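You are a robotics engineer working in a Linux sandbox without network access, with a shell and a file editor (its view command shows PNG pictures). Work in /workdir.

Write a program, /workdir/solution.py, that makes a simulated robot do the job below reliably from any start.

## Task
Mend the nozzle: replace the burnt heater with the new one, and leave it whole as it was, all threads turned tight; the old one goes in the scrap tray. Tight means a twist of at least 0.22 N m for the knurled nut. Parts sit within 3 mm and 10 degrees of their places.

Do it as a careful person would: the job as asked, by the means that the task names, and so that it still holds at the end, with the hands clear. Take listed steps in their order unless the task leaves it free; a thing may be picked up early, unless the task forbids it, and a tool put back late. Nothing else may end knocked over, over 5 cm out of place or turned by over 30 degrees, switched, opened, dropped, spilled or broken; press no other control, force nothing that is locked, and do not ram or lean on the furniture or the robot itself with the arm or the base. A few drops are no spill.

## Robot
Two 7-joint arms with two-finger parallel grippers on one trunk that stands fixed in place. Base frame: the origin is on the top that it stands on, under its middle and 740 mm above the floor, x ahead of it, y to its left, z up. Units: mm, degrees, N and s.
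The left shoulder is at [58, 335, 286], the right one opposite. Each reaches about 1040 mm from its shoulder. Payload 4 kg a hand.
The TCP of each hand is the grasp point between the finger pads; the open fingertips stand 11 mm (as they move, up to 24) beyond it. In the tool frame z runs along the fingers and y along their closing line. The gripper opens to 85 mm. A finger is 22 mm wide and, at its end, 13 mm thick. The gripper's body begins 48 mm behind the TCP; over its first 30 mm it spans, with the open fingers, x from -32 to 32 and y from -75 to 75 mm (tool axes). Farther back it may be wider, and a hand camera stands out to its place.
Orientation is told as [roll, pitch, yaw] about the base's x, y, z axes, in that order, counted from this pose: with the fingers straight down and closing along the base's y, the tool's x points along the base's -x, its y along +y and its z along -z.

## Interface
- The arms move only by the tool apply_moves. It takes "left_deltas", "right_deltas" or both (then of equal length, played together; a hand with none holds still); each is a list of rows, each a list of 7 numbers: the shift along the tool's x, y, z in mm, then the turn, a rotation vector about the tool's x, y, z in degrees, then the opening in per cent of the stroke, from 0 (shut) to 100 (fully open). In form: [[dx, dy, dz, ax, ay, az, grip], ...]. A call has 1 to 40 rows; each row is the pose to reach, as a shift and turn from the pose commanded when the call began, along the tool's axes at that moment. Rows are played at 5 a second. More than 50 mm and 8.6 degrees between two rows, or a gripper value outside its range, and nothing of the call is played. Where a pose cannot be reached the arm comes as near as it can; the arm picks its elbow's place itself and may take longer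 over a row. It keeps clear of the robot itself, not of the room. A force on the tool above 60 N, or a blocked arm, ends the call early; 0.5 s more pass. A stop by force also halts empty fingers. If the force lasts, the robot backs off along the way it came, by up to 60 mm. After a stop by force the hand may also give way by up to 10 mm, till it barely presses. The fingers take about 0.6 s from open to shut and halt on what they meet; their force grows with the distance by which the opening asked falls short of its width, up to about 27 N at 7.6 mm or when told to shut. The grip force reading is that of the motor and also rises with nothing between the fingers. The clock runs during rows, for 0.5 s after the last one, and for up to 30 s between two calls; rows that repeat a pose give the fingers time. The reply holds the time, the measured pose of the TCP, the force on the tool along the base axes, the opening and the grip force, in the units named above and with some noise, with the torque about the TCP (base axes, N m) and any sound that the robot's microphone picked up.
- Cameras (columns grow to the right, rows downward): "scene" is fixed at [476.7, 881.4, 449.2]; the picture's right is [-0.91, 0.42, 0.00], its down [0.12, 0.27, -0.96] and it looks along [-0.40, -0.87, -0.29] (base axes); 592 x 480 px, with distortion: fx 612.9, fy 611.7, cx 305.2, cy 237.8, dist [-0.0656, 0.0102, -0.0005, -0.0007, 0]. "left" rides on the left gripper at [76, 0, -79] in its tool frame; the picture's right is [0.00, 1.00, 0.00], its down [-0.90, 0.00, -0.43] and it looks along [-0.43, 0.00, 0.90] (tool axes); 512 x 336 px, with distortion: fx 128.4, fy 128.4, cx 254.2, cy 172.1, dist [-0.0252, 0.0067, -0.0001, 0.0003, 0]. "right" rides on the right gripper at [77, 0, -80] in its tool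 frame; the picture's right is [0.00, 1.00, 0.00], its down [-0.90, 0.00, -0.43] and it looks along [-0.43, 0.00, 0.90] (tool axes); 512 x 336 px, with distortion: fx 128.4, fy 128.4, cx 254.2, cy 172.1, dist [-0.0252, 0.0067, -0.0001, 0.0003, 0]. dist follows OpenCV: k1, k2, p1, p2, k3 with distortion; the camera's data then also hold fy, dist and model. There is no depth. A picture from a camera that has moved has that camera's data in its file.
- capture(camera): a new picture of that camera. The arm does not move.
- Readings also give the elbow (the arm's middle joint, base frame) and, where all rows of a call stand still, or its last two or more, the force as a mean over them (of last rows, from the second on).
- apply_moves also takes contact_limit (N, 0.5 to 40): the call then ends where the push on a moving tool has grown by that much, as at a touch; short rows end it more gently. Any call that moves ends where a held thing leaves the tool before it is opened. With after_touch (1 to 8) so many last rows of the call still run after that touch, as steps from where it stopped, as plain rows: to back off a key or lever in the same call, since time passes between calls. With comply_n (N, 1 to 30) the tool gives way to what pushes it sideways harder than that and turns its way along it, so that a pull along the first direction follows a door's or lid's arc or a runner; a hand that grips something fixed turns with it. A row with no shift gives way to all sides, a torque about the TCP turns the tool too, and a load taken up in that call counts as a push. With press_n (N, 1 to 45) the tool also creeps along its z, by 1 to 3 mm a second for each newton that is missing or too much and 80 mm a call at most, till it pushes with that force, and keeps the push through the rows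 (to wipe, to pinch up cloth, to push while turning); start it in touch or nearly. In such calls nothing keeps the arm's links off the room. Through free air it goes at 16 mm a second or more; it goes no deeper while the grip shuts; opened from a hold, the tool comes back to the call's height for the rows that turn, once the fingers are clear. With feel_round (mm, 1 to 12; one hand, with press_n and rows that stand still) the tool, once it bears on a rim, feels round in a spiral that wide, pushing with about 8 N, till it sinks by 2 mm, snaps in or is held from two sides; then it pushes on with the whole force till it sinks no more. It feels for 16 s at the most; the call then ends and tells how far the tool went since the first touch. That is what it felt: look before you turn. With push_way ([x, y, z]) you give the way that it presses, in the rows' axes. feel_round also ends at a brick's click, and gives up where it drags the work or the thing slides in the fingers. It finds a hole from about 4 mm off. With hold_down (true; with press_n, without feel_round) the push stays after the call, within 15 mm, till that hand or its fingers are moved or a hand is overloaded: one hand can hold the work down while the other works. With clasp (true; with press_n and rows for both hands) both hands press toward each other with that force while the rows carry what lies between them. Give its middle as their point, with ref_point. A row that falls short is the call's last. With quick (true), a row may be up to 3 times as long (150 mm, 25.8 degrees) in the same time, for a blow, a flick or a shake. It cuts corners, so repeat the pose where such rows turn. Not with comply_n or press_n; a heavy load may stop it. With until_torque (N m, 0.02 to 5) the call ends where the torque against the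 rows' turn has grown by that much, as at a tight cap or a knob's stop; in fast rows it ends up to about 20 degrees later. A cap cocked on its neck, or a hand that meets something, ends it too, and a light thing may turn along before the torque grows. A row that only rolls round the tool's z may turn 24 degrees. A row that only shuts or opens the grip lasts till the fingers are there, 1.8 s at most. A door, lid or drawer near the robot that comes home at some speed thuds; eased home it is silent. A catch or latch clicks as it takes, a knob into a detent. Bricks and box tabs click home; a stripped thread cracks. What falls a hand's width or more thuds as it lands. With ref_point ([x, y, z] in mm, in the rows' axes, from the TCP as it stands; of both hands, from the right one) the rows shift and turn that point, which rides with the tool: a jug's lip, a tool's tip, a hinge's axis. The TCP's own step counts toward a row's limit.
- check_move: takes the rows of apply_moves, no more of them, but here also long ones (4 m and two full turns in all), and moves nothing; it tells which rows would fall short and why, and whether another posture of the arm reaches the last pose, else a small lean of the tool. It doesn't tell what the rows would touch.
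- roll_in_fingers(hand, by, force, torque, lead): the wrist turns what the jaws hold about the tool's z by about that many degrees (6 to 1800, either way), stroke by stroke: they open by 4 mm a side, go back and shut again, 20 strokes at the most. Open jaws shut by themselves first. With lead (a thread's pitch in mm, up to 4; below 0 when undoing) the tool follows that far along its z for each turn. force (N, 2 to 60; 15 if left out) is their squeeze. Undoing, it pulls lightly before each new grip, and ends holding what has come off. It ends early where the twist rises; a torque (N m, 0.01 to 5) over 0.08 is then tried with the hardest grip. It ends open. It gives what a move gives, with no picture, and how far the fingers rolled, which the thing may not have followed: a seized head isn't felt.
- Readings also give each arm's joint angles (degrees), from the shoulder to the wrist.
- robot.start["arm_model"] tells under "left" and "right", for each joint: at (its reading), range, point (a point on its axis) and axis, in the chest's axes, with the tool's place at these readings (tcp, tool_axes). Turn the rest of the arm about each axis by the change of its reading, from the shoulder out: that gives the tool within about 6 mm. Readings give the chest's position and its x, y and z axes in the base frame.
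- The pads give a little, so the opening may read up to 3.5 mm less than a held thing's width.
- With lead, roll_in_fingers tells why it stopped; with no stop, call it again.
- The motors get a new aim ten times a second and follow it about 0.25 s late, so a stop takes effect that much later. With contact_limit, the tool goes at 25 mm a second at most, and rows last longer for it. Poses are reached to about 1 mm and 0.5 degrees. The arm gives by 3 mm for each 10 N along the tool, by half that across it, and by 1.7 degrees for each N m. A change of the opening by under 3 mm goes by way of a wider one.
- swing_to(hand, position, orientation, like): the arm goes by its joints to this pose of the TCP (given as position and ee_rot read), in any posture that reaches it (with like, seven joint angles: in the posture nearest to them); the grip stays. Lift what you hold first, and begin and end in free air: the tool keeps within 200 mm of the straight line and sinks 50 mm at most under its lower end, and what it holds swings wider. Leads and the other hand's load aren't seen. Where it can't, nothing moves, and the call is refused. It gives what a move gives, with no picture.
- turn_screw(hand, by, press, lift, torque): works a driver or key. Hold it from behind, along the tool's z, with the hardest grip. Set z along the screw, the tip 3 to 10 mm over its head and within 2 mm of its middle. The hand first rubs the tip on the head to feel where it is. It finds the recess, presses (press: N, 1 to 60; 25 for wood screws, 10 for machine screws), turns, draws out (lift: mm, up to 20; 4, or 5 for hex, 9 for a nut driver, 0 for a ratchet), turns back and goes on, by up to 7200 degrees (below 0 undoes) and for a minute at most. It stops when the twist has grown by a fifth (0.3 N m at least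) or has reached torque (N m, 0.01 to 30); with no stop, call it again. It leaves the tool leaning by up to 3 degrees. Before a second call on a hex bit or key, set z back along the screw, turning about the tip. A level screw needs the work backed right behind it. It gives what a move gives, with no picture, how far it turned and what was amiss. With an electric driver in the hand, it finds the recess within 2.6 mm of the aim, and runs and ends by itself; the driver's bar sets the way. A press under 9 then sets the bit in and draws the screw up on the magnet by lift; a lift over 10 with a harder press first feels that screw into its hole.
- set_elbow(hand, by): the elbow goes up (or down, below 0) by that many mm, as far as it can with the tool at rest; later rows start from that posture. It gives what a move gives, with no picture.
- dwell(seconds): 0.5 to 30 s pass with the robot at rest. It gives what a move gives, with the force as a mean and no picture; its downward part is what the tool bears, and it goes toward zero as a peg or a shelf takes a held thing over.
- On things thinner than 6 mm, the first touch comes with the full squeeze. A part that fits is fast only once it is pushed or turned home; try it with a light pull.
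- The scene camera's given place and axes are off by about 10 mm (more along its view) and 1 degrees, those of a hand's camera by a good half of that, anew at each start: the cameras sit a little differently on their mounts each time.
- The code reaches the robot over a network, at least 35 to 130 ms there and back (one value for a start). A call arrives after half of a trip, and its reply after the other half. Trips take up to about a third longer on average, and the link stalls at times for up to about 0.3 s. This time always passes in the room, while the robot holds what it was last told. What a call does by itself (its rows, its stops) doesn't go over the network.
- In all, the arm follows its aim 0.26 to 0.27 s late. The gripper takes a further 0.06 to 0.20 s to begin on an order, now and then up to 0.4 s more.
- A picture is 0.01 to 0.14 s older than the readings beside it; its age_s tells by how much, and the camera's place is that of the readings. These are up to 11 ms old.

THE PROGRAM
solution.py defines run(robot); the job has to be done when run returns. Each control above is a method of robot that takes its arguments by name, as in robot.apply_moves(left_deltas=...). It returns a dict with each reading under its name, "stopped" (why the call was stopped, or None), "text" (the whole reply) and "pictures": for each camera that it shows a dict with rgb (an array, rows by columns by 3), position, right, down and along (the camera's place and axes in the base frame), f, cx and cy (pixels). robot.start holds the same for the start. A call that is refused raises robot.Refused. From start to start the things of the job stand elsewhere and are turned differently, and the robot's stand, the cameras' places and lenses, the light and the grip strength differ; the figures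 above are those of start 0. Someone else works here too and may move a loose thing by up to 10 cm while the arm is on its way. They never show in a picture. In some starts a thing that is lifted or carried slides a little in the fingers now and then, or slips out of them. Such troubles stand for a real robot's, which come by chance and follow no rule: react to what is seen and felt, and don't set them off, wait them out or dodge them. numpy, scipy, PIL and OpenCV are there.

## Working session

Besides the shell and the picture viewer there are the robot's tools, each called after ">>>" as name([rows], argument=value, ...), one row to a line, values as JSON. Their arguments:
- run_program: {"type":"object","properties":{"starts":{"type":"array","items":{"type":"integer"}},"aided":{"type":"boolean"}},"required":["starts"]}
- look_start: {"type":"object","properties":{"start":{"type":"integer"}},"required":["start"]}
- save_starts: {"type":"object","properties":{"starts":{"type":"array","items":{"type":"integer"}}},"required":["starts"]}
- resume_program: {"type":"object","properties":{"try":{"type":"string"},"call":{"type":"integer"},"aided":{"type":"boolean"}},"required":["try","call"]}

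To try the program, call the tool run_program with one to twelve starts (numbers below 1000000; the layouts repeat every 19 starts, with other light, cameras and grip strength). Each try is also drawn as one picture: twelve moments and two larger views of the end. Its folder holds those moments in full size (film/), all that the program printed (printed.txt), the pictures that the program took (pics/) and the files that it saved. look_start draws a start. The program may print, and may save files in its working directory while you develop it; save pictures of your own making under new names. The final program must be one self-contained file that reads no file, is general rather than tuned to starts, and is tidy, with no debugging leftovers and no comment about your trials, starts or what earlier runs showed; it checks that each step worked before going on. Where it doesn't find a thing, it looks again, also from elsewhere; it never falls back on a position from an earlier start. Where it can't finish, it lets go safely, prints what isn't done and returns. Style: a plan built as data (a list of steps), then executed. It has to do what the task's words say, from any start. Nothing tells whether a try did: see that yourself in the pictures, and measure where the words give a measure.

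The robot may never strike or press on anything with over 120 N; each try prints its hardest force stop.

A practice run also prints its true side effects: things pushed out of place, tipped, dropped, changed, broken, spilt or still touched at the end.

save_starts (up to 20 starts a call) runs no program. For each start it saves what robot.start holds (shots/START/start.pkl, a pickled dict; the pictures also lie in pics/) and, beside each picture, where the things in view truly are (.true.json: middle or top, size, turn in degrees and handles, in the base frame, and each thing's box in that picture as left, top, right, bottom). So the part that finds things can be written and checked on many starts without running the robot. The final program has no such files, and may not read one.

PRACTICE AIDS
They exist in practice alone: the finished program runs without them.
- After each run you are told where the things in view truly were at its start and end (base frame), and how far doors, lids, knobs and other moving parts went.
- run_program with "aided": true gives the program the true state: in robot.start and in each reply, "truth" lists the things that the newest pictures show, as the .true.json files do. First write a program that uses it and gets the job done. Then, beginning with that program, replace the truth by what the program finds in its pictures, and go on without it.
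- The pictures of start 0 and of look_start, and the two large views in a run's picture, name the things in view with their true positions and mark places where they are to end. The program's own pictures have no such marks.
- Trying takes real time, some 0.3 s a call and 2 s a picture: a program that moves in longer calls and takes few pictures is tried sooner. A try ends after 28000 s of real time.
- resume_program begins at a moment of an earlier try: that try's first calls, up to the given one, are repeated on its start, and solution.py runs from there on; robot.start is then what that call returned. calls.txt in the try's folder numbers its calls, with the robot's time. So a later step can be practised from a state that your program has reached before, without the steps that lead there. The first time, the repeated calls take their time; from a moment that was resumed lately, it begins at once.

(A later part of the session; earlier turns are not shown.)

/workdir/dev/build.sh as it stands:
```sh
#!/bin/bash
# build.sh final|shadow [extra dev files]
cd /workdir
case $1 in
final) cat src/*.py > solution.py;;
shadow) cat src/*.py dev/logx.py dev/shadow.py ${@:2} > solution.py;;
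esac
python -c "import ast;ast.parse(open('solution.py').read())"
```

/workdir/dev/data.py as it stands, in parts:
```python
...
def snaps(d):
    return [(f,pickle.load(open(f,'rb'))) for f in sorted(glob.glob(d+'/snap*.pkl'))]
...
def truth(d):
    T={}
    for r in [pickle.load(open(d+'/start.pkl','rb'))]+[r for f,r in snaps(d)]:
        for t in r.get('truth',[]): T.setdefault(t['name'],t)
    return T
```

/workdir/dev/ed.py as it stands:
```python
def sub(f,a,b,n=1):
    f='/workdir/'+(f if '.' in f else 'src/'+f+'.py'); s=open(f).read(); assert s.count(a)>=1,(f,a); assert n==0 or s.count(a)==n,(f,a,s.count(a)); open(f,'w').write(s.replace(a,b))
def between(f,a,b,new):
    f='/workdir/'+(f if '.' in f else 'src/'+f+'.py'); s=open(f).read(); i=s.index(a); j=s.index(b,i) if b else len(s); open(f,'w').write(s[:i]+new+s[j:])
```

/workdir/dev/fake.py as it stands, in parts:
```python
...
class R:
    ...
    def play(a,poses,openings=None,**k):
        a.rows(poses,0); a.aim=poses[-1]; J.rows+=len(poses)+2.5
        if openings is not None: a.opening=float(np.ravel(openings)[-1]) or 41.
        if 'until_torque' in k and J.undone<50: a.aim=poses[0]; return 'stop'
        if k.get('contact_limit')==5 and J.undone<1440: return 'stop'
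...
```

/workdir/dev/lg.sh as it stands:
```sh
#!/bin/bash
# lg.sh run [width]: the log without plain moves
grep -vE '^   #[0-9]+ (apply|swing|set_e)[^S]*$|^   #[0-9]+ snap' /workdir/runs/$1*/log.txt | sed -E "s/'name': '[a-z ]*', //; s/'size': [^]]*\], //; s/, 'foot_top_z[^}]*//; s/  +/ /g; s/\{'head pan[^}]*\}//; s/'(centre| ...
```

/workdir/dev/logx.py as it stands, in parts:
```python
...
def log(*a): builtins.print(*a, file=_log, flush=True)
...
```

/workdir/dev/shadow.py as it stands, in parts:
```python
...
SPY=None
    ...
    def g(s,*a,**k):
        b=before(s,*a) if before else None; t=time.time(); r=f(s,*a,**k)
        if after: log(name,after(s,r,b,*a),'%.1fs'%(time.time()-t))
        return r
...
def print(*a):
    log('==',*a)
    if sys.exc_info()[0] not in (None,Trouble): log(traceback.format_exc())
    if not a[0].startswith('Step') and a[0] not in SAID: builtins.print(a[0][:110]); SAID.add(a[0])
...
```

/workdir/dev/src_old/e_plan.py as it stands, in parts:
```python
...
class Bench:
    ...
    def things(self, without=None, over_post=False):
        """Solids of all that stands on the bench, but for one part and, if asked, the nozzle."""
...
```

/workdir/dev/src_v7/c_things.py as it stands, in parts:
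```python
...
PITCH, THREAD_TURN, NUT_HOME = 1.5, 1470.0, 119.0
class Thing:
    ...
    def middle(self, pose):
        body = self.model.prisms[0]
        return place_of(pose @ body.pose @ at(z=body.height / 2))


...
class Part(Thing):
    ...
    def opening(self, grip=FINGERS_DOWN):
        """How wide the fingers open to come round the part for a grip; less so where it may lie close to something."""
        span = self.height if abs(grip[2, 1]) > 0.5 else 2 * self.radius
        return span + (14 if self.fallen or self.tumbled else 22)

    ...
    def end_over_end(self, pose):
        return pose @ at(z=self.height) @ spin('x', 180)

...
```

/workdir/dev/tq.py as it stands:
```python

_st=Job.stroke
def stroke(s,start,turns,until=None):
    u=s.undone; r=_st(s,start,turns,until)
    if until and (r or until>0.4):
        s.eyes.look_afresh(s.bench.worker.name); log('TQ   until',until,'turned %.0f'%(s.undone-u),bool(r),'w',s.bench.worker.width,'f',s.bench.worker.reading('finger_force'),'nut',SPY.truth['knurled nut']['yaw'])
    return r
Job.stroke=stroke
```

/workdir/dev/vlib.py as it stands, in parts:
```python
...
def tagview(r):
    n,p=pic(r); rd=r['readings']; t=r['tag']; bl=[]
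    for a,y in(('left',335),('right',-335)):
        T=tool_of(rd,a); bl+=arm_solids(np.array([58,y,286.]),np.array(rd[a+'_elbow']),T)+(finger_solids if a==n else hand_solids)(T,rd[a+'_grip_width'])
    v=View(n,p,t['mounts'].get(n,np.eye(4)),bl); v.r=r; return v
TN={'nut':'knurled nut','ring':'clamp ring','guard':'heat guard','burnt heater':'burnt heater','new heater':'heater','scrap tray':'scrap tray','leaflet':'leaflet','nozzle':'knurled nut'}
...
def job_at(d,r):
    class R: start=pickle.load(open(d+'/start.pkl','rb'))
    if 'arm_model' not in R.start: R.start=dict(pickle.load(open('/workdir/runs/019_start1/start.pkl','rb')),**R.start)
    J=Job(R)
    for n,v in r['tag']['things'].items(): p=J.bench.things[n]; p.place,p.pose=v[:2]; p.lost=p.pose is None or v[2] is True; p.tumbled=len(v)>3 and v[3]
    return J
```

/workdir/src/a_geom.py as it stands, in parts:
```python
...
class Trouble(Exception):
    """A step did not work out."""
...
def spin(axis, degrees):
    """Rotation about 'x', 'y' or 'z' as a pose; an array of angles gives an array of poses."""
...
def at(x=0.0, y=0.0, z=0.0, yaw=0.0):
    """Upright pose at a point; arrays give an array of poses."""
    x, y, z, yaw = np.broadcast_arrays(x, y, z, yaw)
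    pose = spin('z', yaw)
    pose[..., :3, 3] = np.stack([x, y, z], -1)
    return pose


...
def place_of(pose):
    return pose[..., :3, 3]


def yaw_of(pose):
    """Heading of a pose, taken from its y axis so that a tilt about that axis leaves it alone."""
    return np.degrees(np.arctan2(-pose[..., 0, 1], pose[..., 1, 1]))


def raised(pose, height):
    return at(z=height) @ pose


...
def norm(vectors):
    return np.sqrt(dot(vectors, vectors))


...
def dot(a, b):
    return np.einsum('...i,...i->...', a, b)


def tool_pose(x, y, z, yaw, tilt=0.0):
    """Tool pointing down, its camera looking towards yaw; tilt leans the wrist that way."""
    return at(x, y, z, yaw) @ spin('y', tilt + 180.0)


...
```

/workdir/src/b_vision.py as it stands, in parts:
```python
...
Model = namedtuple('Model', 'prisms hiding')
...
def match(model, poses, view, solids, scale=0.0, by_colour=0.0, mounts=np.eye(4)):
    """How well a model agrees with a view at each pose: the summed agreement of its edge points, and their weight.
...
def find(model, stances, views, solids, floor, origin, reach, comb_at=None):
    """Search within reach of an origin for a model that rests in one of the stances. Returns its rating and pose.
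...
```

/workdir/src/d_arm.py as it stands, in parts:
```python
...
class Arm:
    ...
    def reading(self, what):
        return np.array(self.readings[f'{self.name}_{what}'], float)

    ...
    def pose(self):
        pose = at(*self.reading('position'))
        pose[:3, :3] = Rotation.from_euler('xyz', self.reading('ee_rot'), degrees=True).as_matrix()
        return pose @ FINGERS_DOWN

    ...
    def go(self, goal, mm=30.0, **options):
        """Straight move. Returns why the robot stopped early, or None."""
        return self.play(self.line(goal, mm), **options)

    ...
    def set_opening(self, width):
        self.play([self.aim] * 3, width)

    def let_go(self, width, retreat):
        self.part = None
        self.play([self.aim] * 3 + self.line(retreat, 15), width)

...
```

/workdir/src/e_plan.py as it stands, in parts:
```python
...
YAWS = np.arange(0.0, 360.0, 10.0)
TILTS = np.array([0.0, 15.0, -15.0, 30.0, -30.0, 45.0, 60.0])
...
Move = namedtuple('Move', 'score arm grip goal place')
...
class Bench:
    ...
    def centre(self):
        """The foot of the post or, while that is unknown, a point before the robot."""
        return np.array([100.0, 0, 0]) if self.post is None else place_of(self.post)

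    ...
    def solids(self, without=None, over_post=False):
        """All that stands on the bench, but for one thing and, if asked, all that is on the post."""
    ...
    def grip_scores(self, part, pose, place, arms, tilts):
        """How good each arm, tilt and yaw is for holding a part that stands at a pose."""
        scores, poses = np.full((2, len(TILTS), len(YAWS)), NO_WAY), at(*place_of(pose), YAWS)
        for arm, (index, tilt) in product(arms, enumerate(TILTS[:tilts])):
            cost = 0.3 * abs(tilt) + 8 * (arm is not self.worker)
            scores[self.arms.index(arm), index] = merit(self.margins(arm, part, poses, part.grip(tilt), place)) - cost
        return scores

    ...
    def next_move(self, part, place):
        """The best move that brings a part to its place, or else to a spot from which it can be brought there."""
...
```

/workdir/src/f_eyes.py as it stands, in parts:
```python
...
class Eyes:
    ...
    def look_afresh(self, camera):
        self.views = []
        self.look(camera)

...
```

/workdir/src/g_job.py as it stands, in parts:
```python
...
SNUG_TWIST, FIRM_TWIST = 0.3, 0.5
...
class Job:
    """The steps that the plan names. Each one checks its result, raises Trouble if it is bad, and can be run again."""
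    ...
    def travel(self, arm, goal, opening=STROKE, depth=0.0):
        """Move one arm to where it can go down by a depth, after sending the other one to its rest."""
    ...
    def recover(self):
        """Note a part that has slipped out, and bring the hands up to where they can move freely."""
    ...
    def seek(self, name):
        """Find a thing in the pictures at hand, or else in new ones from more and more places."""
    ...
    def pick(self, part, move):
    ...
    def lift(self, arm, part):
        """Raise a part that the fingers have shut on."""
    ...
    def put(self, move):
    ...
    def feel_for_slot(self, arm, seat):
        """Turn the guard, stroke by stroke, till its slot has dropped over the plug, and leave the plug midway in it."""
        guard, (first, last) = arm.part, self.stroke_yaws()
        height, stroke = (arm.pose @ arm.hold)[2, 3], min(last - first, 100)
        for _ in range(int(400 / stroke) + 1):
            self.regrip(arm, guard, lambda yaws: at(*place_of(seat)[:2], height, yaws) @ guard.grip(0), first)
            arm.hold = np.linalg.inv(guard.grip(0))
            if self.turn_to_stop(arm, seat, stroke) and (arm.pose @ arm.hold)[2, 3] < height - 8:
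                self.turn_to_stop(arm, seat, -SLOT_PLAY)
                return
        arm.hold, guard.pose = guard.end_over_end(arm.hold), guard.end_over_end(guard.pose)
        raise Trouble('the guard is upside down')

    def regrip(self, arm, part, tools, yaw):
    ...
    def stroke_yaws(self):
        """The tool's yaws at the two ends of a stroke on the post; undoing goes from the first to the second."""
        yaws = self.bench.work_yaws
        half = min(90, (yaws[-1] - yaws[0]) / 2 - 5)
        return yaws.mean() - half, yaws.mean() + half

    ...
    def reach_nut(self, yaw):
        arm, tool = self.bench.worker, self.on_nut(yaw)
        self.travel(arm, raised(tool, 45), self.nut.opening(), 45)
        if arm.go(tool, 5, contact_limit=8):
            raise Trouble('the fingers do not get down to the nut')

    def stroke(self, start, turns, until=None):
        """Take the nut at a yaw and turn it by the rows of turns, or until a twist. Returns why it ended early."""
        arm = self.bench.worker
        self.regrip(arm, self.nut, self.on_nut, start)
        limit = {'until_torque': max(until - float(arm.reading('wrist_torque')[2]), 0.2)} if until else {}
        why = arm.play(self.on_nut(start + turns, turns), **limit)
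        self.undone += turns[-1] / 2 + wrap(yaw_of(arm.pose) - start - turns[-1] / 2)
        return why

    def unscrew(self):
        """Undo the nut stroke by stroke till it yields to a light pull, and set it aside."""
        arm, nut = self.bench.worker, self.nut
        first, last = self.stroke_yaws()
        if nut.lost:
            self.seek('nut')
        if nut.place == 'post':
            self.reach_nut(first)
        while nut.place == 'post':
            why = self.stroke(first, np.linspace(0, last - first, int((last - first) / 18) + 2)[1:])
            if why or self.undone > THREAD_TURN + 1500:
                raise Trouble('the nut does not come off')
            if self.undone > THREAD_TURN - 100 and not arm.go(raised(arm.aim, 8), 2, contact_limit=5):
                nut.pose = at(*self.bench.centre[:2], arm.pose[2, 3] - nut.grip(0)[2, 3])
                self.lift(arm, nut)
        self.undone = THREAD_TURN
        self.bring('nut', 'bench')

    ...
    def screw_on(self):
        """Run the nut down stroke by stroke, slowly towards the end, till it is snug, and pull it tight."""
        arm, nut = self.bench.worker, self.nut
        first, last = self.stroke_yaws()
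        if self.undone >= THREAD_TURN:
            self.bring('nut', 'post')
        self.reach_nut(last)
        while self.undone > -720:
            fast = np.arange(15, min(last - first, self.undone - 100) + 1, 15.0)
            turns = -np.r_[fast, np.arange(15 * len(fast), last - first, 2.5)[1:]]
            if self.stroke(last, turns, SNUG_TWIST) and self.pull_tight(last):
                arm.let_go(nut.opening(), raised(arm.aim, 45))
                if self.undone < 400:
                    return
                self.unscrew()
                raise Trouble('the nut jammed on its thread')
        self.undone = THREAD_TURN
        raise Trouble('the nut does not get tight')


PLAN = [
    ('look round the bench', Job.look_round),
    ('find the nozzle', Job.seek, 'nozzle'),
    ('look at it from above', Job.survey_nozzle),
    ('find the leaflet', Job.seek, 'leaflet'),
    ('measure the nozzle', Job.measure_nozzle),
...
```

```bash
cd /workdir && grep -E '#1(4[89]|5[0-9]|6[0-2]) apply' runs/048_start233/log.txt | cut -c1-150; echo;  grep -B2 -A0 -E 'torque grew' runs/045_start233/log.txt | grep apply | tail -8 | cut -c1-150; echo; grep -B2 -A0 -E 'torque grew' runs/045_start230/log.txt | grep apply | tail -8 | cut -c1-150; for r in runs/039* runs/040* runs/041*; do echo $r; grep -h -e TQ $r/log.txt | head -40 | cut -c1-100; done
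```

```text
   #148 apply l t419/277 p[168.9 -150.3 144.2] r[-0.1 0.1 9.8] F[-2.6 -2.0 1.0] T-0.01 w35.8 q[52 42 -43 90 31 61 67]  
   #149 apply l t424/285 p[170.3 -150.0 144.8] r[0.1 -0.3 -170.0] F[0.76 -1.5 0.33] T0.00 w35.8 q[110 44 58 93 -40 66 -52]  
   #150 apply l t432/304 p[169.9 -149.9 144.1] r[0.0 0.5 11.9] F[-2.5 -2.1 1.6] T-0.02 w35.5 q[57 38 -32 90 23 58 72]  
   #151 apply l t439/314 p[171.3 -149.8 144.5] r[0.0 -0.3 -170.2] F[0.2 0.04 0.4] T-0.02 w35.9 q[110 44 59 92 -41 67 -52]  
   #152 apply l t443/324 p[171.2 -150.1 144.5] r[0.2 -0.1 169.6] F[0.8 -2.0 2.2] T-0.11 w35.9 q[109 43 54 92 -38 65 -34] STOP 9: the torque grew by th
   #154 apply l t446/330 p[170.2 -149.9 143.4] r[0.1 -0.1 -169.5] F[-0.95 -1.2 0.27] T0.16 w36.6 q[111 44 58 93 -41 66 -53]  
   #155 apply l t447/333 p[170.2 -149.9 143.4] r[0.2 -0.1 -170.6] F[-0.4 -0.9 0.0] T-0.20 w36.6 q[110 44 58 93 -40 66 -52] STOP 3: the torque grew by 
   #157 apply l t450/340 p[170.5 -149.8 143.3] r[0.2 -0.1 -169.5] F[0.02 -0.11 0.56] T0.20 w36.6 q[110 44 58 93 -41 66 -53]  
   #158 apply l t451/342 p[170.5 -149.8 143.3] r[0.2 -0.1 -170.0] F[-0.8 -1.2 0.3] T0.00 w36.6 q[110 44 58 93 -40 66 -53] STOP 3: the torque grew by t
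   #160 apply l t453/348 p[170.5 -149.7 144.0] r[0.3 -0.1 -169.8] F[0.02 -0.16 0.34] T-0.04 w36.6 q[110 44 58 93 -40 66 -53]  
   #161 apply l t454/351 p[170.5 -149.7 144.0] r[0.3 -0.1 -170.6] F[-0.9 -0.1 0.7] T-0.16 w36.6 q[110 44 58 93 -40 66 -52] STOP 3: the torque grew by 

   #190 apply l t517/767 p[170.4 -150.0 144.0] r[-0.2 0.2 -169.8] F[0.09 -2.17 0.03] T0.03 w36.1 q[111 45 58 92 -40 67 -53]  
   #191 apply l t519/771 p[170.4 -150.0 143.9] r[-0.2 0.0 -178.0] F[-0.6 -0.4 0.2] T-0.21 w36.1 q[110 44 56 92 -39 66 -46] STOP 4: the torque grew by 
   #193 apply l t522/776 p[170.9 -149.9 144.0] r[-0.1 0.0 -169.9] F[0.01 -0.3 0.47] T0.06 w36.4 q[110 44 58 92 -40 66 -53]  
   #194 apply l t528/785 p[171.3 -150.2 144.1] r[0.1 0.0 176.7] F[1.6 -0.7 0.9] T-0.18 w35.9 q[108 42 54 93 -37 64 -42] STOP 13: the torque grew by th
   #196 apply l t531/790 p[170.5 -149.8 143.5] r[0.2 0.0 -169.7] F[0.04 -0.18 0.31] T0.07 w36.9 q[110 44 56 93 -39 65 -54]  
   #197 apply l t534/796 p[170.3 -149.9 143.6] r[0.3 0.1 176.5] F[1.6 -1.2 0.5] T-0.32 w35.9 q[109 42 54 93 -37 64 -42] STOP 13: the torque grew by th
   #199 apply l t538/802 p[171.0 -149.8 143.8] r[0.1 0.0 -169.7] F[0.32 -0.57 0.52] T0.12 w36.9 q[110 44 56 93 -39 66 -54]  
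   #200 apply l t539/803 p[171.1 -149.8 144.0] r[0.1 0.1 -170.6] F[0.6 -0.2 -0.5] T-0.32 w36.9 q[110 43 56 93 -39 65 -53] STOP 3: the torque grew by t

   #277 apply l t731/943 p[169.8 -250.2 143.7] r[0.1 0.3 -125.0] F[-0.82 1.66 0.75] T-0.02 w36.0 q[104 54 55 69 -43 77 -107]  
   #278 apply l t736/951 p[169.5 -250.3 143.4] r[-0.2 0.5 -160.2] F[-0.4 0.4 0.0] T-0.17 w36.0 q[101 52 47 68 -36 74 -76] STOP 15: the torque grew by 
   #280 apply l t740/955 p[169.9 -250.1 143.9] r[-0.1 0.0 -124.8] F[-0.8 1.41 0.61] T-0.11 w36.3 q[104 54 54 69 -43 77 -108]  
   #281 apply l t745/962 p[170.0 -250.1 143.8] r[-0.3 -0.2 -140.6] F[-2.0 0.6 0.6] T0.05 w35.8 q[102 53 51 69 -40 76 -93] STOP 15: the torque grew by 
   #283 apply l t748/966 p[170.1 -250.0 143.7] r[-0.2 0.3 -124.7] F[-1.0 1.94 0.54] T0.09 w36.8 q[104 55 56 68 -43 78 -107]  
   #284 apply l t753/973 p[170.0 -250.1 143.7] r[-0.2 0.0 -140.3] F[0.2 -0.4 -0.7] T-0.04 w36.1 q[103 53 52 69 -41 76 -93] STOP 15: the torque grew by
   #286 apply l t756/977 p[169.9 -250.4 143.7] r[0.0 -0.1 -124.9] F[-1.37 0.86 0.65] T0.10 w36.8 q[104 54 55 69 -43 77 -107]  
   #287 apply l t757/979 p[169.8 -250.6 143.7] r[-0.2 -0.1 -125.7] F[-1.8 1.2 0.8] T-0.29 w36.8 q[104 54 55 69 -43 77 -106] STOP 3: the torque grew by
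runs/039_start215
TQ start 128.0
TQ undone 168.0
TQ 0.1 T0 0.02 T1 -0.02 turn -36.7 w 36.4 36.0 f 33.3 nut 137.0 stopped in row 31  []
TQ 0.1 T0 0.1 T1 -0.12 turn -12.0 w 36.8 35.8 f 35.8 nut 132.0 stopped in row 11  []
TQ 0.15 T0 0.03 T1 -0.17 turn -1.6 w 37.0 37.0 f 36.2 nut 131.0 stopped in row 3 ( []
TQ 0.15 T0 -0.08 T1 -0.21 turn -0.1 w 37.0 37.0 f 35.3 nut 131.0 stopped in row 2 ( []
TQ 0.2 T0 0.04 T1 -0.25 turn -1.6 w 37.0 37.0 f 35.3 nut 129.0 stopped in row 3 ( []
TQ 0.2 T0 -0.06 T1 -0.17 turn -0.6 w 37.0 37.0 f 36.7 nut 129.0 stopped in row 3 ( []
TQ 0.25 T0 0.0 T1 -0.15 turn -1.1 w 37.0 37.0 f 35.8 nut 128.0 stopped in row 3 ( []
TQ 0.25 T0 0.04 T1 -0.21 turn -1.5 w 37.0 37.0 f 36.2 nut 127.0 stopped in row 3 ( []
TQ 0.3 T0 -0.01 T1 -0.19 turn -1.2 w 37.0 37.0 f 35.9 nut 126.0 stopped in row 3 ( []
TQ 0.33 T0 -0.03 T1 -0.11 turn -1.3 w 37.0 37.0 f 35.6 nut 124.0 stopped in row 3 ( []
TQ 0.33 T0 0.05 T1 -0.26 turn -25.8 w 37.0 35.4 f 36.2 nut 121.0 stopped in row 23  []
TQ 0.4 T0 0.05 T1 -0.1 turn -0.4 w 36.4 36.4 f 35.9 nut 120.0 stopped in row 2 ( []
TQ 0.4 T0 -0.08 T1 0.09 turn -0.5 w 36.4 36.4 f 35.9 nut 120.0 stopped in row 3 ( []
TQ 0.5 T0 0.07 T1 -0.17 turn -29.3 w 36.4 35.9 f 33.9 nut 118.0 stopped in row 26  []
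TQ 0.5 T0 0.14 T1 -0.01 turn -0.6 w 35.9 35.9 f 36.0 nut 118.0 stopped in row 3 ( []
TQ 0.6 T0 0.14 T1 0.18 turn -47.9 w 35.9 37.0 f 36.7 nut 116.0  []
TQ 0.6 T0 0.18 T1 -0.11 turn -0.6 w 35.9 35.9 f 35.5 nut 116.0 stopped in row 3 ( []
TQ 0.8 T0 0.16 T1 0.27 turn -47.3 w 35.9 36.7 f 35.4 nut 115.0  []
TQ 1.0 T0 0.19 T1 0.27 turn -48.1 w 35.8 37.0 f 35.8 nut 114.0  []
TQ 1.0 T0 -0.1 T1 0.22 turn -47.5 w 35.8 36.7 f 35.4 nut 114.0  []
runs/040_start215
TQ start 128.0
TQ undone 177.0
TQ roll 0.1 nut 139.0 tool -84.8998254669862 ['fingers rolled: 31.0', 'strokes: 2', 'stopped: the tw
TQ roll 0.1 nut 135.0 tool -88.3 ['fingers rolled: 0.0', 'strokes: 2', 'stopped: the twist at the wr
TQ undone -175.0
TQ roll 0.22 nut 128.0 tool 23.699825466986187 ['fingers rolled: 51.0', 'strokes: 3', 'stopped: the 
TQ roll 0.22 nut 117.0 tool 13.69982546698619 ['fingers rolled: 1.0', 'strokes: 2', 'stopped: the tw
TQ undone 144.0
TQ roll 0.3 nut 127.0 tool -67.60034906549595 ['fingers rolled: 27.0', 'strokes: 2', 'stopped: the t
TQ roll 0.3 nut 123.0 tool -71.49965093450403 ['fingers rolled: 1.0', 'strokes: 2', 'stopped: the tw
TQ undone 174.0
TQ roll 0.4 nut 117.0 tool 12.9 ['fingers rolled: 50.0', 'strokes: 3', 'stopped: the twist at the wr
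TQ roll 0.4 nut 116.0 tool 10.600174533013808 ['fingers rolled: 1.0', 'strokes: 2', 'stopped: the tw
TQ undone 143.0
TQ roll 0.5 nut 116.0 tool -78.79930186688146 ['fingers rolled: 27.0', 'strokes: 2', 'stopped: the t
TQ roll 0.5 nut 116.0 tool -20.6 ['fingers rolled: 60.0', 'strokes: 3', 'stopped: the twist at the w
TQ undone 117.0
TQ roll 0.7 nut 116.0 tool -99.29965093290905 ['fingers rolled: 180.0', 'strokes: 2']
TQ roll 0.7 nut 115.0 tool 80.70104719701943 ['fingers rolled: 180.0', 'strokes: 2']
runs/041_start215
TQ   until None turned 38 False w 36.2 nut 165.0
TQ   until 0.3 turned -39 True w 36.9 nut 126.0
TQ   until 0.5 turned -5 True w 35.9 nut 120.0
TQ END 120.0
TQ   until None turned 45 False w 36.1 nut 167.0
TQ   until 0.3 turned -62 True w 35.3 nut 123.0
TQ   until 0.5 turned -9 True w 35.9 nut 118.0
TQ END 118.0
TQ   until None turned 53 False w 36.0 nut 147.0
TQ   until 0.3 turned -30 True w 35.9 nut 125.0
TQ   until 0.5 turned -7 True w 36.3 nut 119.0
TQ END 119.0
TQ   until None turned 59 False w 36.5 nut 177.0
TQ   until 0.3 turned -60 True w 35.5 nut 125.0
TQ   until 0.5 turned -39 False w 35.5 nut 116.0
TQ   until 0.3 turned -8 True w 35.7 nut 116.0
TQ END 116.0
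TQ   until None turned 67 False w 36.1 nut 161.0
TQ   until 0.3 turned -34 True w 36.4 nut 125.0
TQ   until 0.5 turned -7 True w 36.0 nut 119.0
TQ END 119.0
TQ   until None turned 74 False w 36.4 nut -168.0
TQ   until 0.3 turned -73 True w 36.3 nut 123.0
TQ   until 0.5 turned -7 True w 35.8 nut 119.0
TQ END 119.0
TQ   until None turned 80 False w 36.4 nut -161.0
TQ   until 0.3 turned -74 True w 36.9 nut 126.0
TQ   until 0.5 turned -1 True w 35.5 nut 124.0
TQ END 124.0
```

```bash
cd /workdir && cat > dev/t.py <<'E'
exec(open('/workdir/dev/ed.py').read())
sub('g_job',"max(until - float(arm.reading('wrist_torque')[2]), 0.2)}","max(until - float(arm.reading('wrist_torque')[2]), 0.8 * until)}")
E
python dev/t.py; cat > dev/p8.py <<'E'

def flip(J):
    nut=J.nut; B=J.bench; arm=B.worker
    if not CH: nut.lost=True; nut.tumbled=True; J.eyes.look_afresh('left'); CH.append(1)
    for k in range(8):
        if nut.lost: J.seek('nut')
        t=SPY.truth['knurled nut']; log('NUT',t)
        if t['tilt']>150: return
        if nut.fallen:
            a=np.radians(t['yaw']+90)
            if dot(nut.pose[:2,2],[np.cos(a),np.sin(a)])>0: nut.pose=nut.end_over_end(nut.pose)
            m=B.next_move(nut,'post'); J.pick(nut,m); J.put(m); continue
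        sc=B.grip_scores(nut,nut.pose,'bench',[arm],7)[B.arms.index(arm)]
        ti=next((i for i in (6,5) if sc[i].max()>-500),None)
        if ti is None:
            s0=sc.copy(); g=at(266,-233); s1=B.grip_scores(nut,g,'bench',[arm],7)[B.arms.index(arm)]
            ti=np.argmax(np.minimum(s0.max(1),s1.max(1))); y0,y1=YAWS[np.argmax(s0[ti])],YAWS[np.argmax(s1[ti])]
            m=Move(0,arm,spin('z',y0-yaw_of(nut.pose))@nut.grip(TILTS[ti]),g@at(yaw=yaw_of(nut.pose)+y1-y0),'bench'); J.pick(nut,m); J.put(m); continue
        yi=np.argmax(sc[ti]); log('TILT',TILTS[ti])
        grip=spin('z',YAWS[yi]-yaw_of(nut.pose))@nut.grip(TILTS[ti])
        J.pick(nut,Move(0,arm,grip,nut.pose,'bench'))
        T=tool_pose(200,-29,78,160,-76)
        J.travel(arm,raised(tool_pose(200,-29,78,160,-70),70),depth=60); arm.go(raised(T,70)); arm.go(T,10,contact_limit=8)
        arm.play([arm.aim]*4,60); arm.go(raised(arm.aim,70)); arm.set_opening(0); J.recover()
    raise SystemExit
CH=[]
def check(J):
    arm=J.bench.worker; J.eyes.look_afresh(arm.name); log('NUT',SPY.truth['knurled nut'])
_st2=Job.stroke
def stroke(s,start,turns,until=None):
    r=_st2(s,start,turns,until)
    if until and s.undone>700: check(s)
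    if s.undone<-300: check(s); log('PULL',s.bench.worker.go(raised(s.bench.worker.aim,8),2,contact_limit=5)); check(s); raise SystemExit
    return r
Job.stroke=stroke
PLAN[8:]=[('flip',flip),('screw',Job.screw_on),('check',check),('w',Job.withdraw)]
PATIENCE=500
E
bash dev/build.sh shadow dev/res.py dev/tq.py dev/p8.py
```

```text
(no output)
```

>>> resume_program(try="047_start233", call=79, aided=true)

```text
start 233: the program ran to its end; ended at 677 s after 136 calls; force stops 0; side effects: nz nut is still touched; picture: runs/049_start233/film.png
truly, at the start (base frame, mm): heater middle [317.0, -137.0, 25.0], turned 57.0 degrees; heat guard middle [170.0, -150.0, 80.0], turned -90.0 degrees; clamp ring middle [170.0, -150.0, 115.0], turned -90.0 degrees; knurled nut middle [170.0, -150.0, 126.0], turned -90.0 degrees; burnt heater middle [158.0, -150.0, 75.0], turned -90.0 degrees; scrap tray top [150.0, 130.0, 4.0], turned -93.0 degrees; leaflet middle [519.0, -203.0, 133.0], turned -83.0 degrees
truly, at the end (base frame, mm): heater middle [318.0, -138.0, 25.0], turned 57.0 degrees; heat guard middle [170.0, -150.0, 80.0], turned -92.0 degrees; clamp ring middle [170.0, -149.0, 115.0], turned -95.0 degrees; knurled nut middle [171.0, -150.0, 133.0], turned -60.0 degrees; burnt heater middle [158.0, -150.0, 75.0], turned -90.0 degrees; scrap tray top [150.0, 130.0, 4.0], turned -93.0 degrees; scrap tray middle [150.0, 130.0, 15.0], turned -93.0 degrees; leaflet middle [557.0, -199.0, 133.0], turned -89.0 degrees
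Trouble: the left arm did not get there: stopped in row 40 (left hand): the held thing left the tool; the comm
Trouble: no arm has room to stand the nut up.
```

```bash
cd /workdir && bash dev/lg.sh 049_start233 200 | grep -v '^ *[0-9]* *check ' | sed -n '9,110p'
```

```text
== Step 9: flip.
locate nut lost hand glimpse=[118.9 -9.2 6.9] [0.61, 0.61, 0.61]
locate nut at [119.7 -10.3 0. ] err [-0.3 0.7 -0.5] yaw 34.1 tilt 0.0/0 bench glimpse=[119.7 -10.3 6.9] [0.65, 0.65, 0.38]
NUT {[120, -11, 8], -144, 0}
confirm True nut at [120.5 -10.1 0. ] err [ 0.5 0.9 -0.5] yaw 34.1 tilt 0.0/0 moved [0.8 0.2 0. ] [0.61]
check_hold nut at [ 266.7 -233.1 68.7] err [-0.3 -0.1 -0.8] yaw 34.2 tilt 0.1/0 change [ 0. -0. -0. -0. -0. 0.] [0.54, 0.55]
 #96 apply l t280/62 p[269.6 -237.4 26.7] r[-0.1 -15.0 130.1] T0.02 w36.8 q[69 68 4 44 -8 82 -15] STOP 20: touch 
lower nut above -0.1
confirm True nut at [ 266.7 -233.1 0. ] err [ 0.7 0.9 -0.5] yaw 34.1 tilt 0.0/0 moved [ 0.7 -0.1 0. ] [0.57]
NUT {[266, -234, 8], -164, 0}
TILT 45.0
confirm True nut at [ 266.1 -233.4 0. ] err [ 0.1 0.6 -0.5] yaw 34.1 tilt 0.0/0 moved [-0.6 -0.2 0. ] [0.62]
 #108 apply l t305/99 p[200.5 -28.8 148.8] r[0.4 -69.9 159.4] T0.01 w0.2 q[47 65 -3 66 -27 113 -24] STOP 40: the held thing left the tool {'heard': 'thud'}
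== Trouble: the left arm did not get there: stopped in row 40 (left hand): the held thing left the tool; the commanded pose is now the measured one.
locate nut lost hand glimpse=[107.8 56.1 18.5] [0.36, 0.37, 0.36]
locate nut FALLEN mid=[122.9 52.7 18.5] axis=[0.02, 1, 0] truth={[274, -53, 8], -12, 0} bench glimpse=[122.9 52.7 18.5] [0.34, 0.28, 0.35]
NUT {[274, -53, 8], -12, 0}
== Trouble: no arm has room to stand the nut up.
NUT {[274, -53, 8], -12, 0}
== Trouble: no arm has room to stand the nut up.
NUT {[274, -53, 8], -12, 0}
== Trouble: no arm has room to stand the nut up.
locate nut lost bench glimpse=[259.1 -44.9 6.9] [0.46, 0.29, 0.3]
locate nut lost bench glimpse=[274.8 -52. 6.9] [0.38, 0.38, 0.36]
locate nut at [275.1 -52. 0. ] err [ 1.1 1. -0.5] yaw 10.6 tilt 0.0/0 bench glimpse=[275.1 -52. 6.9] [0.47, 0.47, 0.47]
NUT {[274, -53, 8], -12, 0}
confirm True nut at [275.1 -52.2 0. ] err [ 1.1 0.8 -0.5] yaw 10.6 tilt 0.0/0 moved [ 0. -0.2 0. ] [0.62]
check_hold nut at [ 264.7 -232.6 70.4] err [-0.3 0.4 -0.1] yaw 10.5 tilt 0.3/0 change [-0. -0. 0. 0. 0. -0.] [0.47, 0.47]
 #136 apply l t412/262 p[266.3 -232.2 24.7] r[0.2 0.2 129.8] T0.00 w36.8 q[69 56 -1 72 1 53 -20] STOP 20: touch 
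lower nut above 0.2
confirm True nut at [ 267.4 -232.4 0. ] err [ 0.4 0.6 -0.5] yaw 10.6 tilt 0.0/0 moved [1.4 0.6 0. ] [0.56]
NUT {[267, -233, 8], 38, 0}
TILT 45.0
confirm True nut at [ 265.5 -231.9 0. ] err [-1.5 1.1 -0.5] yaw 10.6 tilt 0.0/0 moved [-1.9 0.5 0. ] [0.6]
 #150 apply l t442/303 p[201.1 -28.2 83.5] r[0.8 -75.4 159.2] T0.07 w36.4 q[41 77 -14 60 -20 111 -28] STOP 7: touch 
locate nut lost hand glimpse=[108.8 55.3 18.5] [0.36, 0.35, 0.34]
locate nut FALLEN mid=[120.9 53. 18.5] axis=[-0.02, 1, 0] truth={[198, -26, 8], -59, 180} bench glimpse=[120.9 53. 18.5] [0.18, 0.32, 0.32]
NUT {[198, -26, 8], -59, 180}
== Step 10: screw.
      4 == Trouble: no arm has room to stand the nut up.
locate nut lost bench glimpse=[185. -19.7 6.9] [0.48, 0.48, 0.31]
locate nut lost bench glimpse=[197.9 -26. 6.9] [0.39, 0.39, 0.39]
locate nut FALLEN mid=[198.4 -26. 6.9] axis=[0, 0, 1] truth={[198, -26, 8], -59, 180} bench glimpse=[198.4 -26. 6.9] [0.47, 0.47, 0.28]
next_move left post score 25 put [ 170.6 -149.3 149.8 130. -0. ]
confirm True nut FALLEN mid=[198.3 -26.2 6.9] axis=[0, 0, 1] truth={[198, -26, 8], -59, 180} moved [-0.1 -0.2 0. ] [0.6]
check_hold nut FALLEN mid=[ 170.6 -149.7 171.7] axis=[-0, -0, 1] truth={[171, -150, 172], -59, 180} change [ 0. 0. 0. 0. 0. -0.] [0.51, 0.51]
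 #182 apply l t553/473 p[170.6 -149.7 144.6] r[0.0 -0.1 130.1] T-0.01 w36.5 q[83 34 10 91 -7 55 -21] STOP 17: touch 
lower nut above -5.9
stroke undone 1290 False
NUT {[171, -150, 127], 120, 180}
stroke undone 1109 False
NUT {[171, -150, 127], -64, 180}
stroke undone 929 False
NUT {[170, -150, 127], 115, 180}
stroke undone 749 False
NUT {[171, -150, 127], -65, 180}
stroke undone 568 False
stroke undone 388 False
stroke undone 208 False
stroke undone 30 False
stroke undone -147 False
stroke undone -324 False
NUT {[171, -150, 127], -60, 180}
PULL None
NUT {[171, -150, 133], -60, 180}
```

View /workdir/runs/049_start233/film.png

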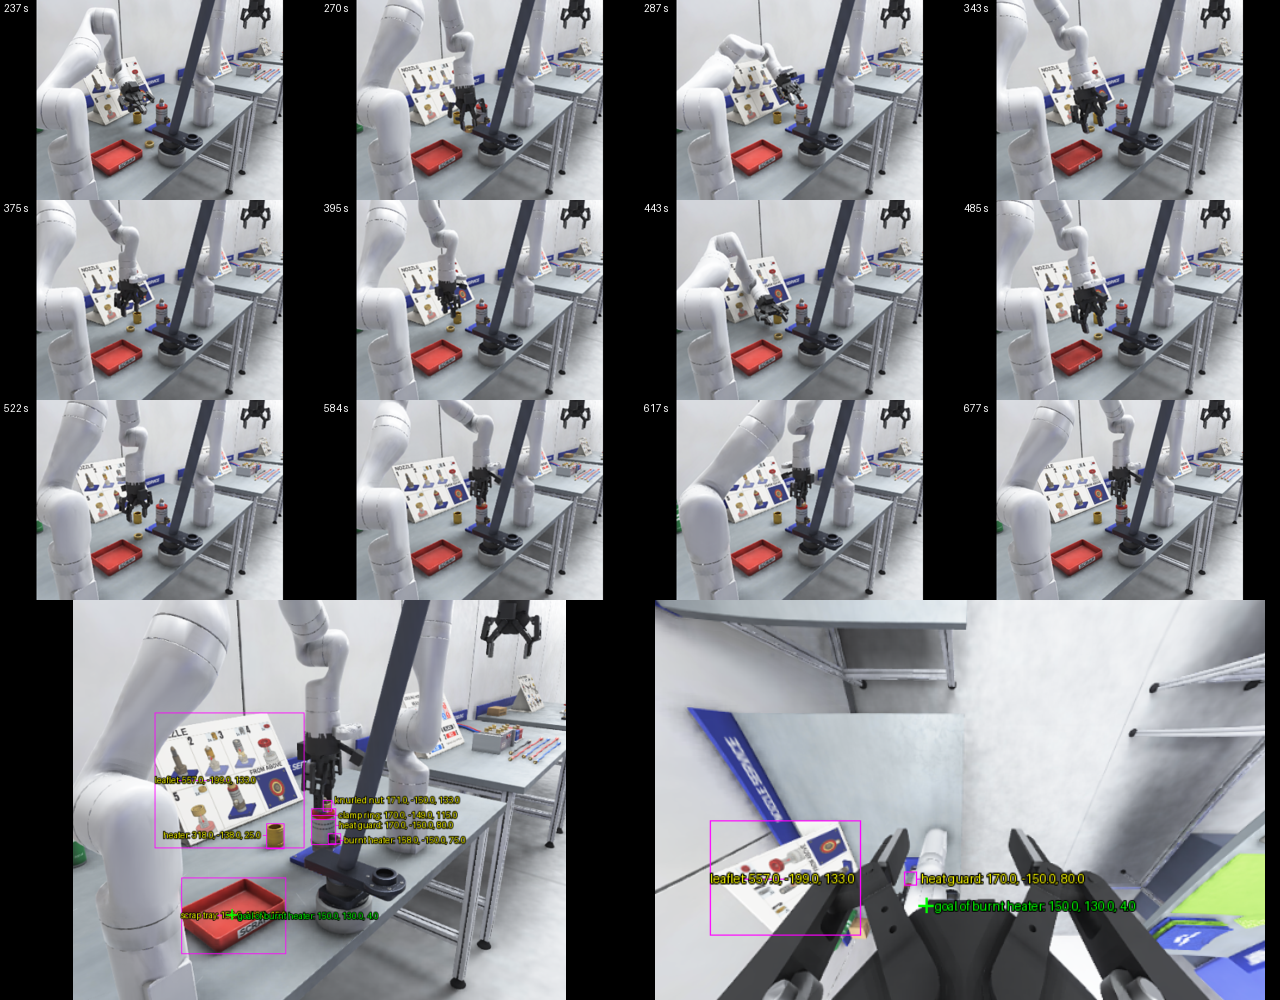

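```bash
cd /workdir && export OMP_NUM_THREADS=1 && cat > dev/fp.py <<'E'
exec(open('/workdir/dev/vlib.py').read())
import glob
out=[]
for d in sys.argv[1:]:
    try: S=snaps(d)
    except Exception as e: continue
    if not S or not S[0][1].get('tag'): continue
    views=[]; n_done=0
    for i,(f,r) in enumerate(S):
        t=r['tag']
        if t.get('fresh'): views=[]
        views=views[-13:]+[r]
        for name in ('nut','ring','new heater','burnt heater'):
            v=t['things'][name]
            if not(v[2] is True and v[1] is not None) or n_done>14: continue
            tr=next((s['truth'] for _,s in S[i:] if any(x['name']==TN[name] for x in s['truth'])),None) if isinstance(r['truth'],list) else next((s['truth'] for _,s in S[i:] if TN[name] in s['truth']),None)
            if tr is None: continue
            tr=[x for x in tr if x['name']==TN[name]][0] if isinstance(tr,list) else tr[TN[name]]
            J=job_at(d,r); th=J.bench.things[name]; V=[tagview(x) for x in views]; sol=J.bench.solids()
            g,p=find(th.model,th.stances,V,sol,J.bench.floor,place_of(th.pose),330,place_of(th.pose)*(1,1,0))
            if p is None: continue
            n_done+=1
            tot,w=sum(match(th.model,p[None],x,sol,1.5,1.0) for x in V)[:,0]
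            M=Model(th.model.prisms[:1],[]); t1,w1=sum(match(M,p[None],x,sol,1.5,1.0) for x in V)[:,0]
            e=norm((th.middle(p)-tr['centre'])[:2])
            print(d[-12:],f[-14:-4],name,'n',len(V),'near',sum(norm(place_of(x.frame-p))<300 for x in V),'g %.2f col %.2f body %.2f err %.0f'%(g,tot/(w+6),t1/(w1+6),e),'lying' if th.pose is not None and p[2,2]<.5 else '',flush=True)
E
(python dev/fp.py runs/049* runs/048* runs/047* runs/045_start234 runs/045_start232 runs/038* runs/029* runs/042* runs/026* runs/027* runs/021* runs/022* > /tmp/fp.txt 2>&1 &)
cat > dev/t.py <<'E'
exec(open('/workdir/dev/ed.py').read())
sub('g_job','''        arm.hold, guard.pose = guard.end_over_end(arm.hold), guard.end_over_end(guard.pose)
        raise Trouble('the guard is upside down')
''','''        raise self.upside_down(arm)

    def upside_down(self, arm):
        """Note that the held part is the wrong way up. Returns the trouble to raise."""
        arm.hold, arm.part.pose = arm.part.end_over_end(arm.hold), arm.part.end_over_end(arm.part.pose)
        return Trouble(f'the {arm.part.name} is upside down')
''')
sub('g_job','''    def unscrew(self):
''','''    def pull_off(self, foot):
        """Pull lightly at the gripped nut, whose foot is at a height, and lift it if it yields. Returns whether it does."""
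        arm = self.bench.worker
        start = arm.pose[2, 3]
        if arm.go(raised(arm.aim, 8), 2, contact_limit=5):
            return False
        self.nut.pose, self.undone = at(*self.bench.centre[:2], foot + arm.pose[2, 3] - start), THREAD_TURN
        self.lift(arm, self.nut)
        return True

    def unscrew(self):
''')
sub('g_job','''            if self.undone > THREAD_TURN - 100 and not arm.go(raised(arm.aim, 8), 2, contact_limit=5):
                nut.pose = at(*self.bench.centre[:2], arm.pose[2, 3] - nut.grip(0)[2, 3])
                self.lift(arm, nut)
''','''            if self.undone > THREAD_TURN - 100:
                self.pull_off(arm.pose[2, 3] - nut.grip(0)[2, 3])
''')
sub('g_job','''        self.reach_nut(last)
        while self.undone > -720:
''','''        self.reach_nut(last)
        while self.undone > THREAD_TURN - 360 and not self.stroke(last, -np.arange(15, last - first + 1, 15.0), SNUG_TWIST):
            if self.undone <= THREAD_TURN - 360 and self.pull_off(NUT_HOME):
                raise self.upside_down(arm)
        while self.undone > -720:
''')
E
sed -n '/def unscrew/,/^PLAN/p' src/g_job.py | head -5 >/dev/null; echo
```

```text
(no output)
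```

```bash
cd /workdir && export OMP_NUM_THREADS=1 && cat > dev/t.py <<'E'
exec(open('/workdir/dev/ed.py').read())
sub('g_job','''        arm.hold, guard.pose = guard.end_over_end(arm.hold), guard.end_over_end(guard.pose)
        raise Trouble('the guard is upside down')
''','''        raise self.upside_down(arm)

    def upside_down(self, arm):
        """Note that the held part is the wrong way up. Returns the trouble to raise."""
        arm.hold, arm.part.pose = arm.part.end_over_end(arm.hold), arm.part.end_over_end(arm.part.pose)
        return Trouble(f'the {arm.part.name} is upside down')
''')
sub('g_job','''    def unscrew(self):
''','''    def pull_off(self):
        """Pull lightly at the gripped nut, and lift it if it yields. Returns whether it does."""
        arm, nut = self.bench.worker, self.nut
        if arm.go(raised(arm.aim, 8), 2, contact_limit=5):
            return False
        nut.pose, self.undone = at(*self.bench.centre[:2], arm.pose[2, 3] - nut.grip(0)[2, 3]), THREAD_TURN
        self.lift(arm, nut)
        return True

    def unscrew(self):
''')
sub('g_job','''        arm, nut = self.bench.worker, self.nut
        first, last = self.stroke_yaws()
        if nut.lost:
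''','''        nut, (first, last) = self.nut, self.stroke_yaws()
        if nut.lost:
''')
sub('g_job','''            if self.undone > THREAD_TURN - 100 and not arm.go(raised(arm.aim, 8), 2, contact_limit=5):
                nut.pose = at(*self.bench.centre[:2], arm.pose[2, 3] - nut.grip(0)[2, 3])
                self.lift(arm, nut)
        self.undone = THREAD_TURN
''','''            if self.undone > THREAD_TURN - 100:
                self.pull_off()
''')
sub('g_job','''        arm, nut = self.bench.worker, self.nut
        first, last = self.stroke_yaws()
        if self.undone >= THREAD_TURN:
''','''        arm, (first, last), caught = self.bench.worker, self.stroke_yaws(), False
        if self.undone >= THREAD_TURN:
''')
sub('g_job','''                arm.let_go(nut.opening(), raised(arm.aim, 45))''','''                arm.let_go(self.nut.opening(), raised(arm.aim, 45))''')
sub('g_job','''                raise Trouble('the nut jammed on its thread')
''','''                raise Trouble('the nut jammed on its thread')
            if not caught and self.undone < THREAD_TURN - 350:
                if self.pull_off():  # the thread takes it one way up only
                    raise self.upside_down(arm)
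                caught = True
''')
E
python dev/t.py; sed -n '/def pull_off/,/^PLAN/p' src/g_job.py; cat dev/drops.py; cat /tmp/fp.txt
```

```text
    def pull_off(self):
        """Pull lightly at the gripped nut, and lift it if it yields. Returns whether it does."""
        arm, nut = self.bench.worker, self.nut
        if arm.go(raised(arm.aim, 8), 2, contact_limit=5):
            return False
        nut.pose, self.undone = at(*self.bench.centre[:2], arm.pose[2, 3] - nut.grip(0)[2, 3]), THREAD_TURN
        self.lift(arm, nut)
        return True

    def unscrew(self):
        """Undo the nut stroke by stroke till it yields to a light pull, and set it aside."""
        nut, (first, last) = self.nut, self.stroke_yaws()
        if nut.lost:
            self.seek('nut')
        if nut.place == 'post':
            self.reach_nut(first)
        while nut.place == 'post':
            why = self.stroke(first, np.linspace(0, last - first, int((last - first) / 18) + 2)[1:])
            if why or self.undone > THREAD_TURN + 1500:
                raise Trouble('the nut does not come off')
            if self.undone > THREAD_TURN - 100:
                self.pull_off()
        self.bring('nut', 'bench')

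    def pull_tight(self, yaw):
        """Pull the snug nut twice, till the twist is firm or the fingers slip. Returns whether it then stands fast."""
        turns = -np.arange(1.2, 40, 1.2)
        for _ in range(2):
            self.stroke(yaw, turns, FIRM_TWIST)
        return bool(self.stroke(yaw, turns, SNUG_TWIST))

    def screw_on(self):
        """Run the nut down stroke by stroke, slowly towards the end, till it is snug, and pull it tight."""
        arm, (first, last), caught = self.bench.worker, self.stroke_yaws(), False
        if self.undone >= THREAD_TURN:
            self.bring('nut', 'post')
        self.reach_nut(last)
        while self.undone > -720:
            fast = np.arange(15, min(last - first, self.undone - 100) + 1, 15.0)
            turns = -np.r_[fast, np.arange(15 * len(fast), last - first, 2.5)[1:]]
            if self.stroke(last, turns, SNUG_TWIST) and self.pull_tight(last):
                arm.let_go(self.nut.opening(), raised(arm.aim, 45))
                if self.undone < 400:
                    return
                self.unscrew()
                raise Trouble('the nut jammed on its thread')
            if not caught and self.undone < THREAD_TURN - 350:
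                if self.pull_off():  # the thread takes it one way up only
                    raise self.upside_down(arm)
                caught = True
        self.undone = THREAD_TURN
        raise Trouble('the nut does not get tight')


PLAN = [
# offline: can the planner deal with parts dropped at random?
src=open('/workdir/dev/fake.py').read(); exec(src[:src.index("if __name__")])
import builtins,io,contextlib,copy
rng=np.random.default_rng(int(sys.argv[1])); stats={}
def touching(B,p,pose):
    pts=np.array([(p.radius*np.cos(a),p.radius*np.sin(a),z) for a in np.arange(0,6.28,.4) for z in np.linspace(0,p.height,4)]+[(44,0,11),(30,0,11)]*(p.key=='plug'))
    P=carry(pose,pts); return distance_to(B.solids(p)+[block(B.tray.pose,np.negative(TRAY),TRAY)],P).min(),P[:,2].min()
for s in map(int,sys.argv[2:]):
    Arm.pose=POSE; J,r=setup(s); B=J.bench
    with contextlib.redirect_stdout(io.StringIO()):
        for title,step,*args in PLAN[1:11]: attempt(J,step,args,4)
    saved={n:(t.pose,t.place) for n,t in B.things.items()}; aims=[a.aim for a in J.arms]
    for k in range(16):
        for n,t in B.things.items(): t.pose,t.place=saved[n]; t.lost=t.tumbled=t.seated=False
        for a,aim in zip(J.arms,aims): a.aim,a.part=aim,None
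        name,kind=[('guard','lying'),('new heater','lying'),('guard','up'),('ring','up'),('nut','up'),('new heater','up'),('guard','lying'),('new heater','down')][k%8]; p=B.things[name]
        while True:
            xy=rng.uniform(-230,230,2); 
            if xy[0]>130 or norm(xy)>230: continue
            spot=B.post@at(*xy,0,rng.uniform(0,360))
            pose=p.lying(spot)@at(yaw=rng.uniform(0,360)) if kind=='lying' else spot if kind=='up' else p.end_over_end(spot)
            g,z=touching(B,p,pose)
            if z>-1 and g>0 and (g<4 or k<8) and (np.linalg.inv(B.leaflet.pose)@spot)[1,3]<0: break
        p.pose,p.place,p.tumbled=pose,'bench',g<5; pose0=pose; B.ground=B.ground[:1]+[p.middle(pose)]
        if os.environ.get('ONLY') and not os.path.exists('/tmp/drop_%d_%d.pkl'%(s,k)): continue
        def locate(th,around,insist): th.lost=False; th.tumbled=False
        J.eyes.locate=locate; t=time.time(); out=io.StringIO(); n=[0]; pick=Job.pick
        def pk(part,move): n[0]+=1; pick(J,part,move)
        J.pick=pk
        with contextlib.redirect_stdout(out): ok=attempt(J,Job.bring,(name,'post'),2)
        if not ok: pickle.dump((s,name,pose0,p.pose,g),open('/tmp/drop_%d_%d.pkl'%(s,k),'wb'))
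        stats.setdefault((name,kind,k>=8),[]).append(ok)
        print(s,name,kind,'gap %.0f'%g,p.middle(pose)[:2],'ok' if ok else 'FAIL',n[0],'%.0fs'%(time.time()-t),set(l[:70] for l in out.getvalue().split('\n') if 'Trouble' in l) or '',flush=True)
for k,v in sorted(stats.items()): print(k,sum(v),len(v))
049_start233 ap000_left nut n 1 near 1 g 0.61 col 0.65 body 0.68 err 2 
049_start233 ap001_left nut n 2 near 2 g 0.65 col 0.62 body 0.54 err 1 
049_start233 ap006_left nut n 1 near 1 g 0.37 col 0.24 body 0.00 err 199 lying
```

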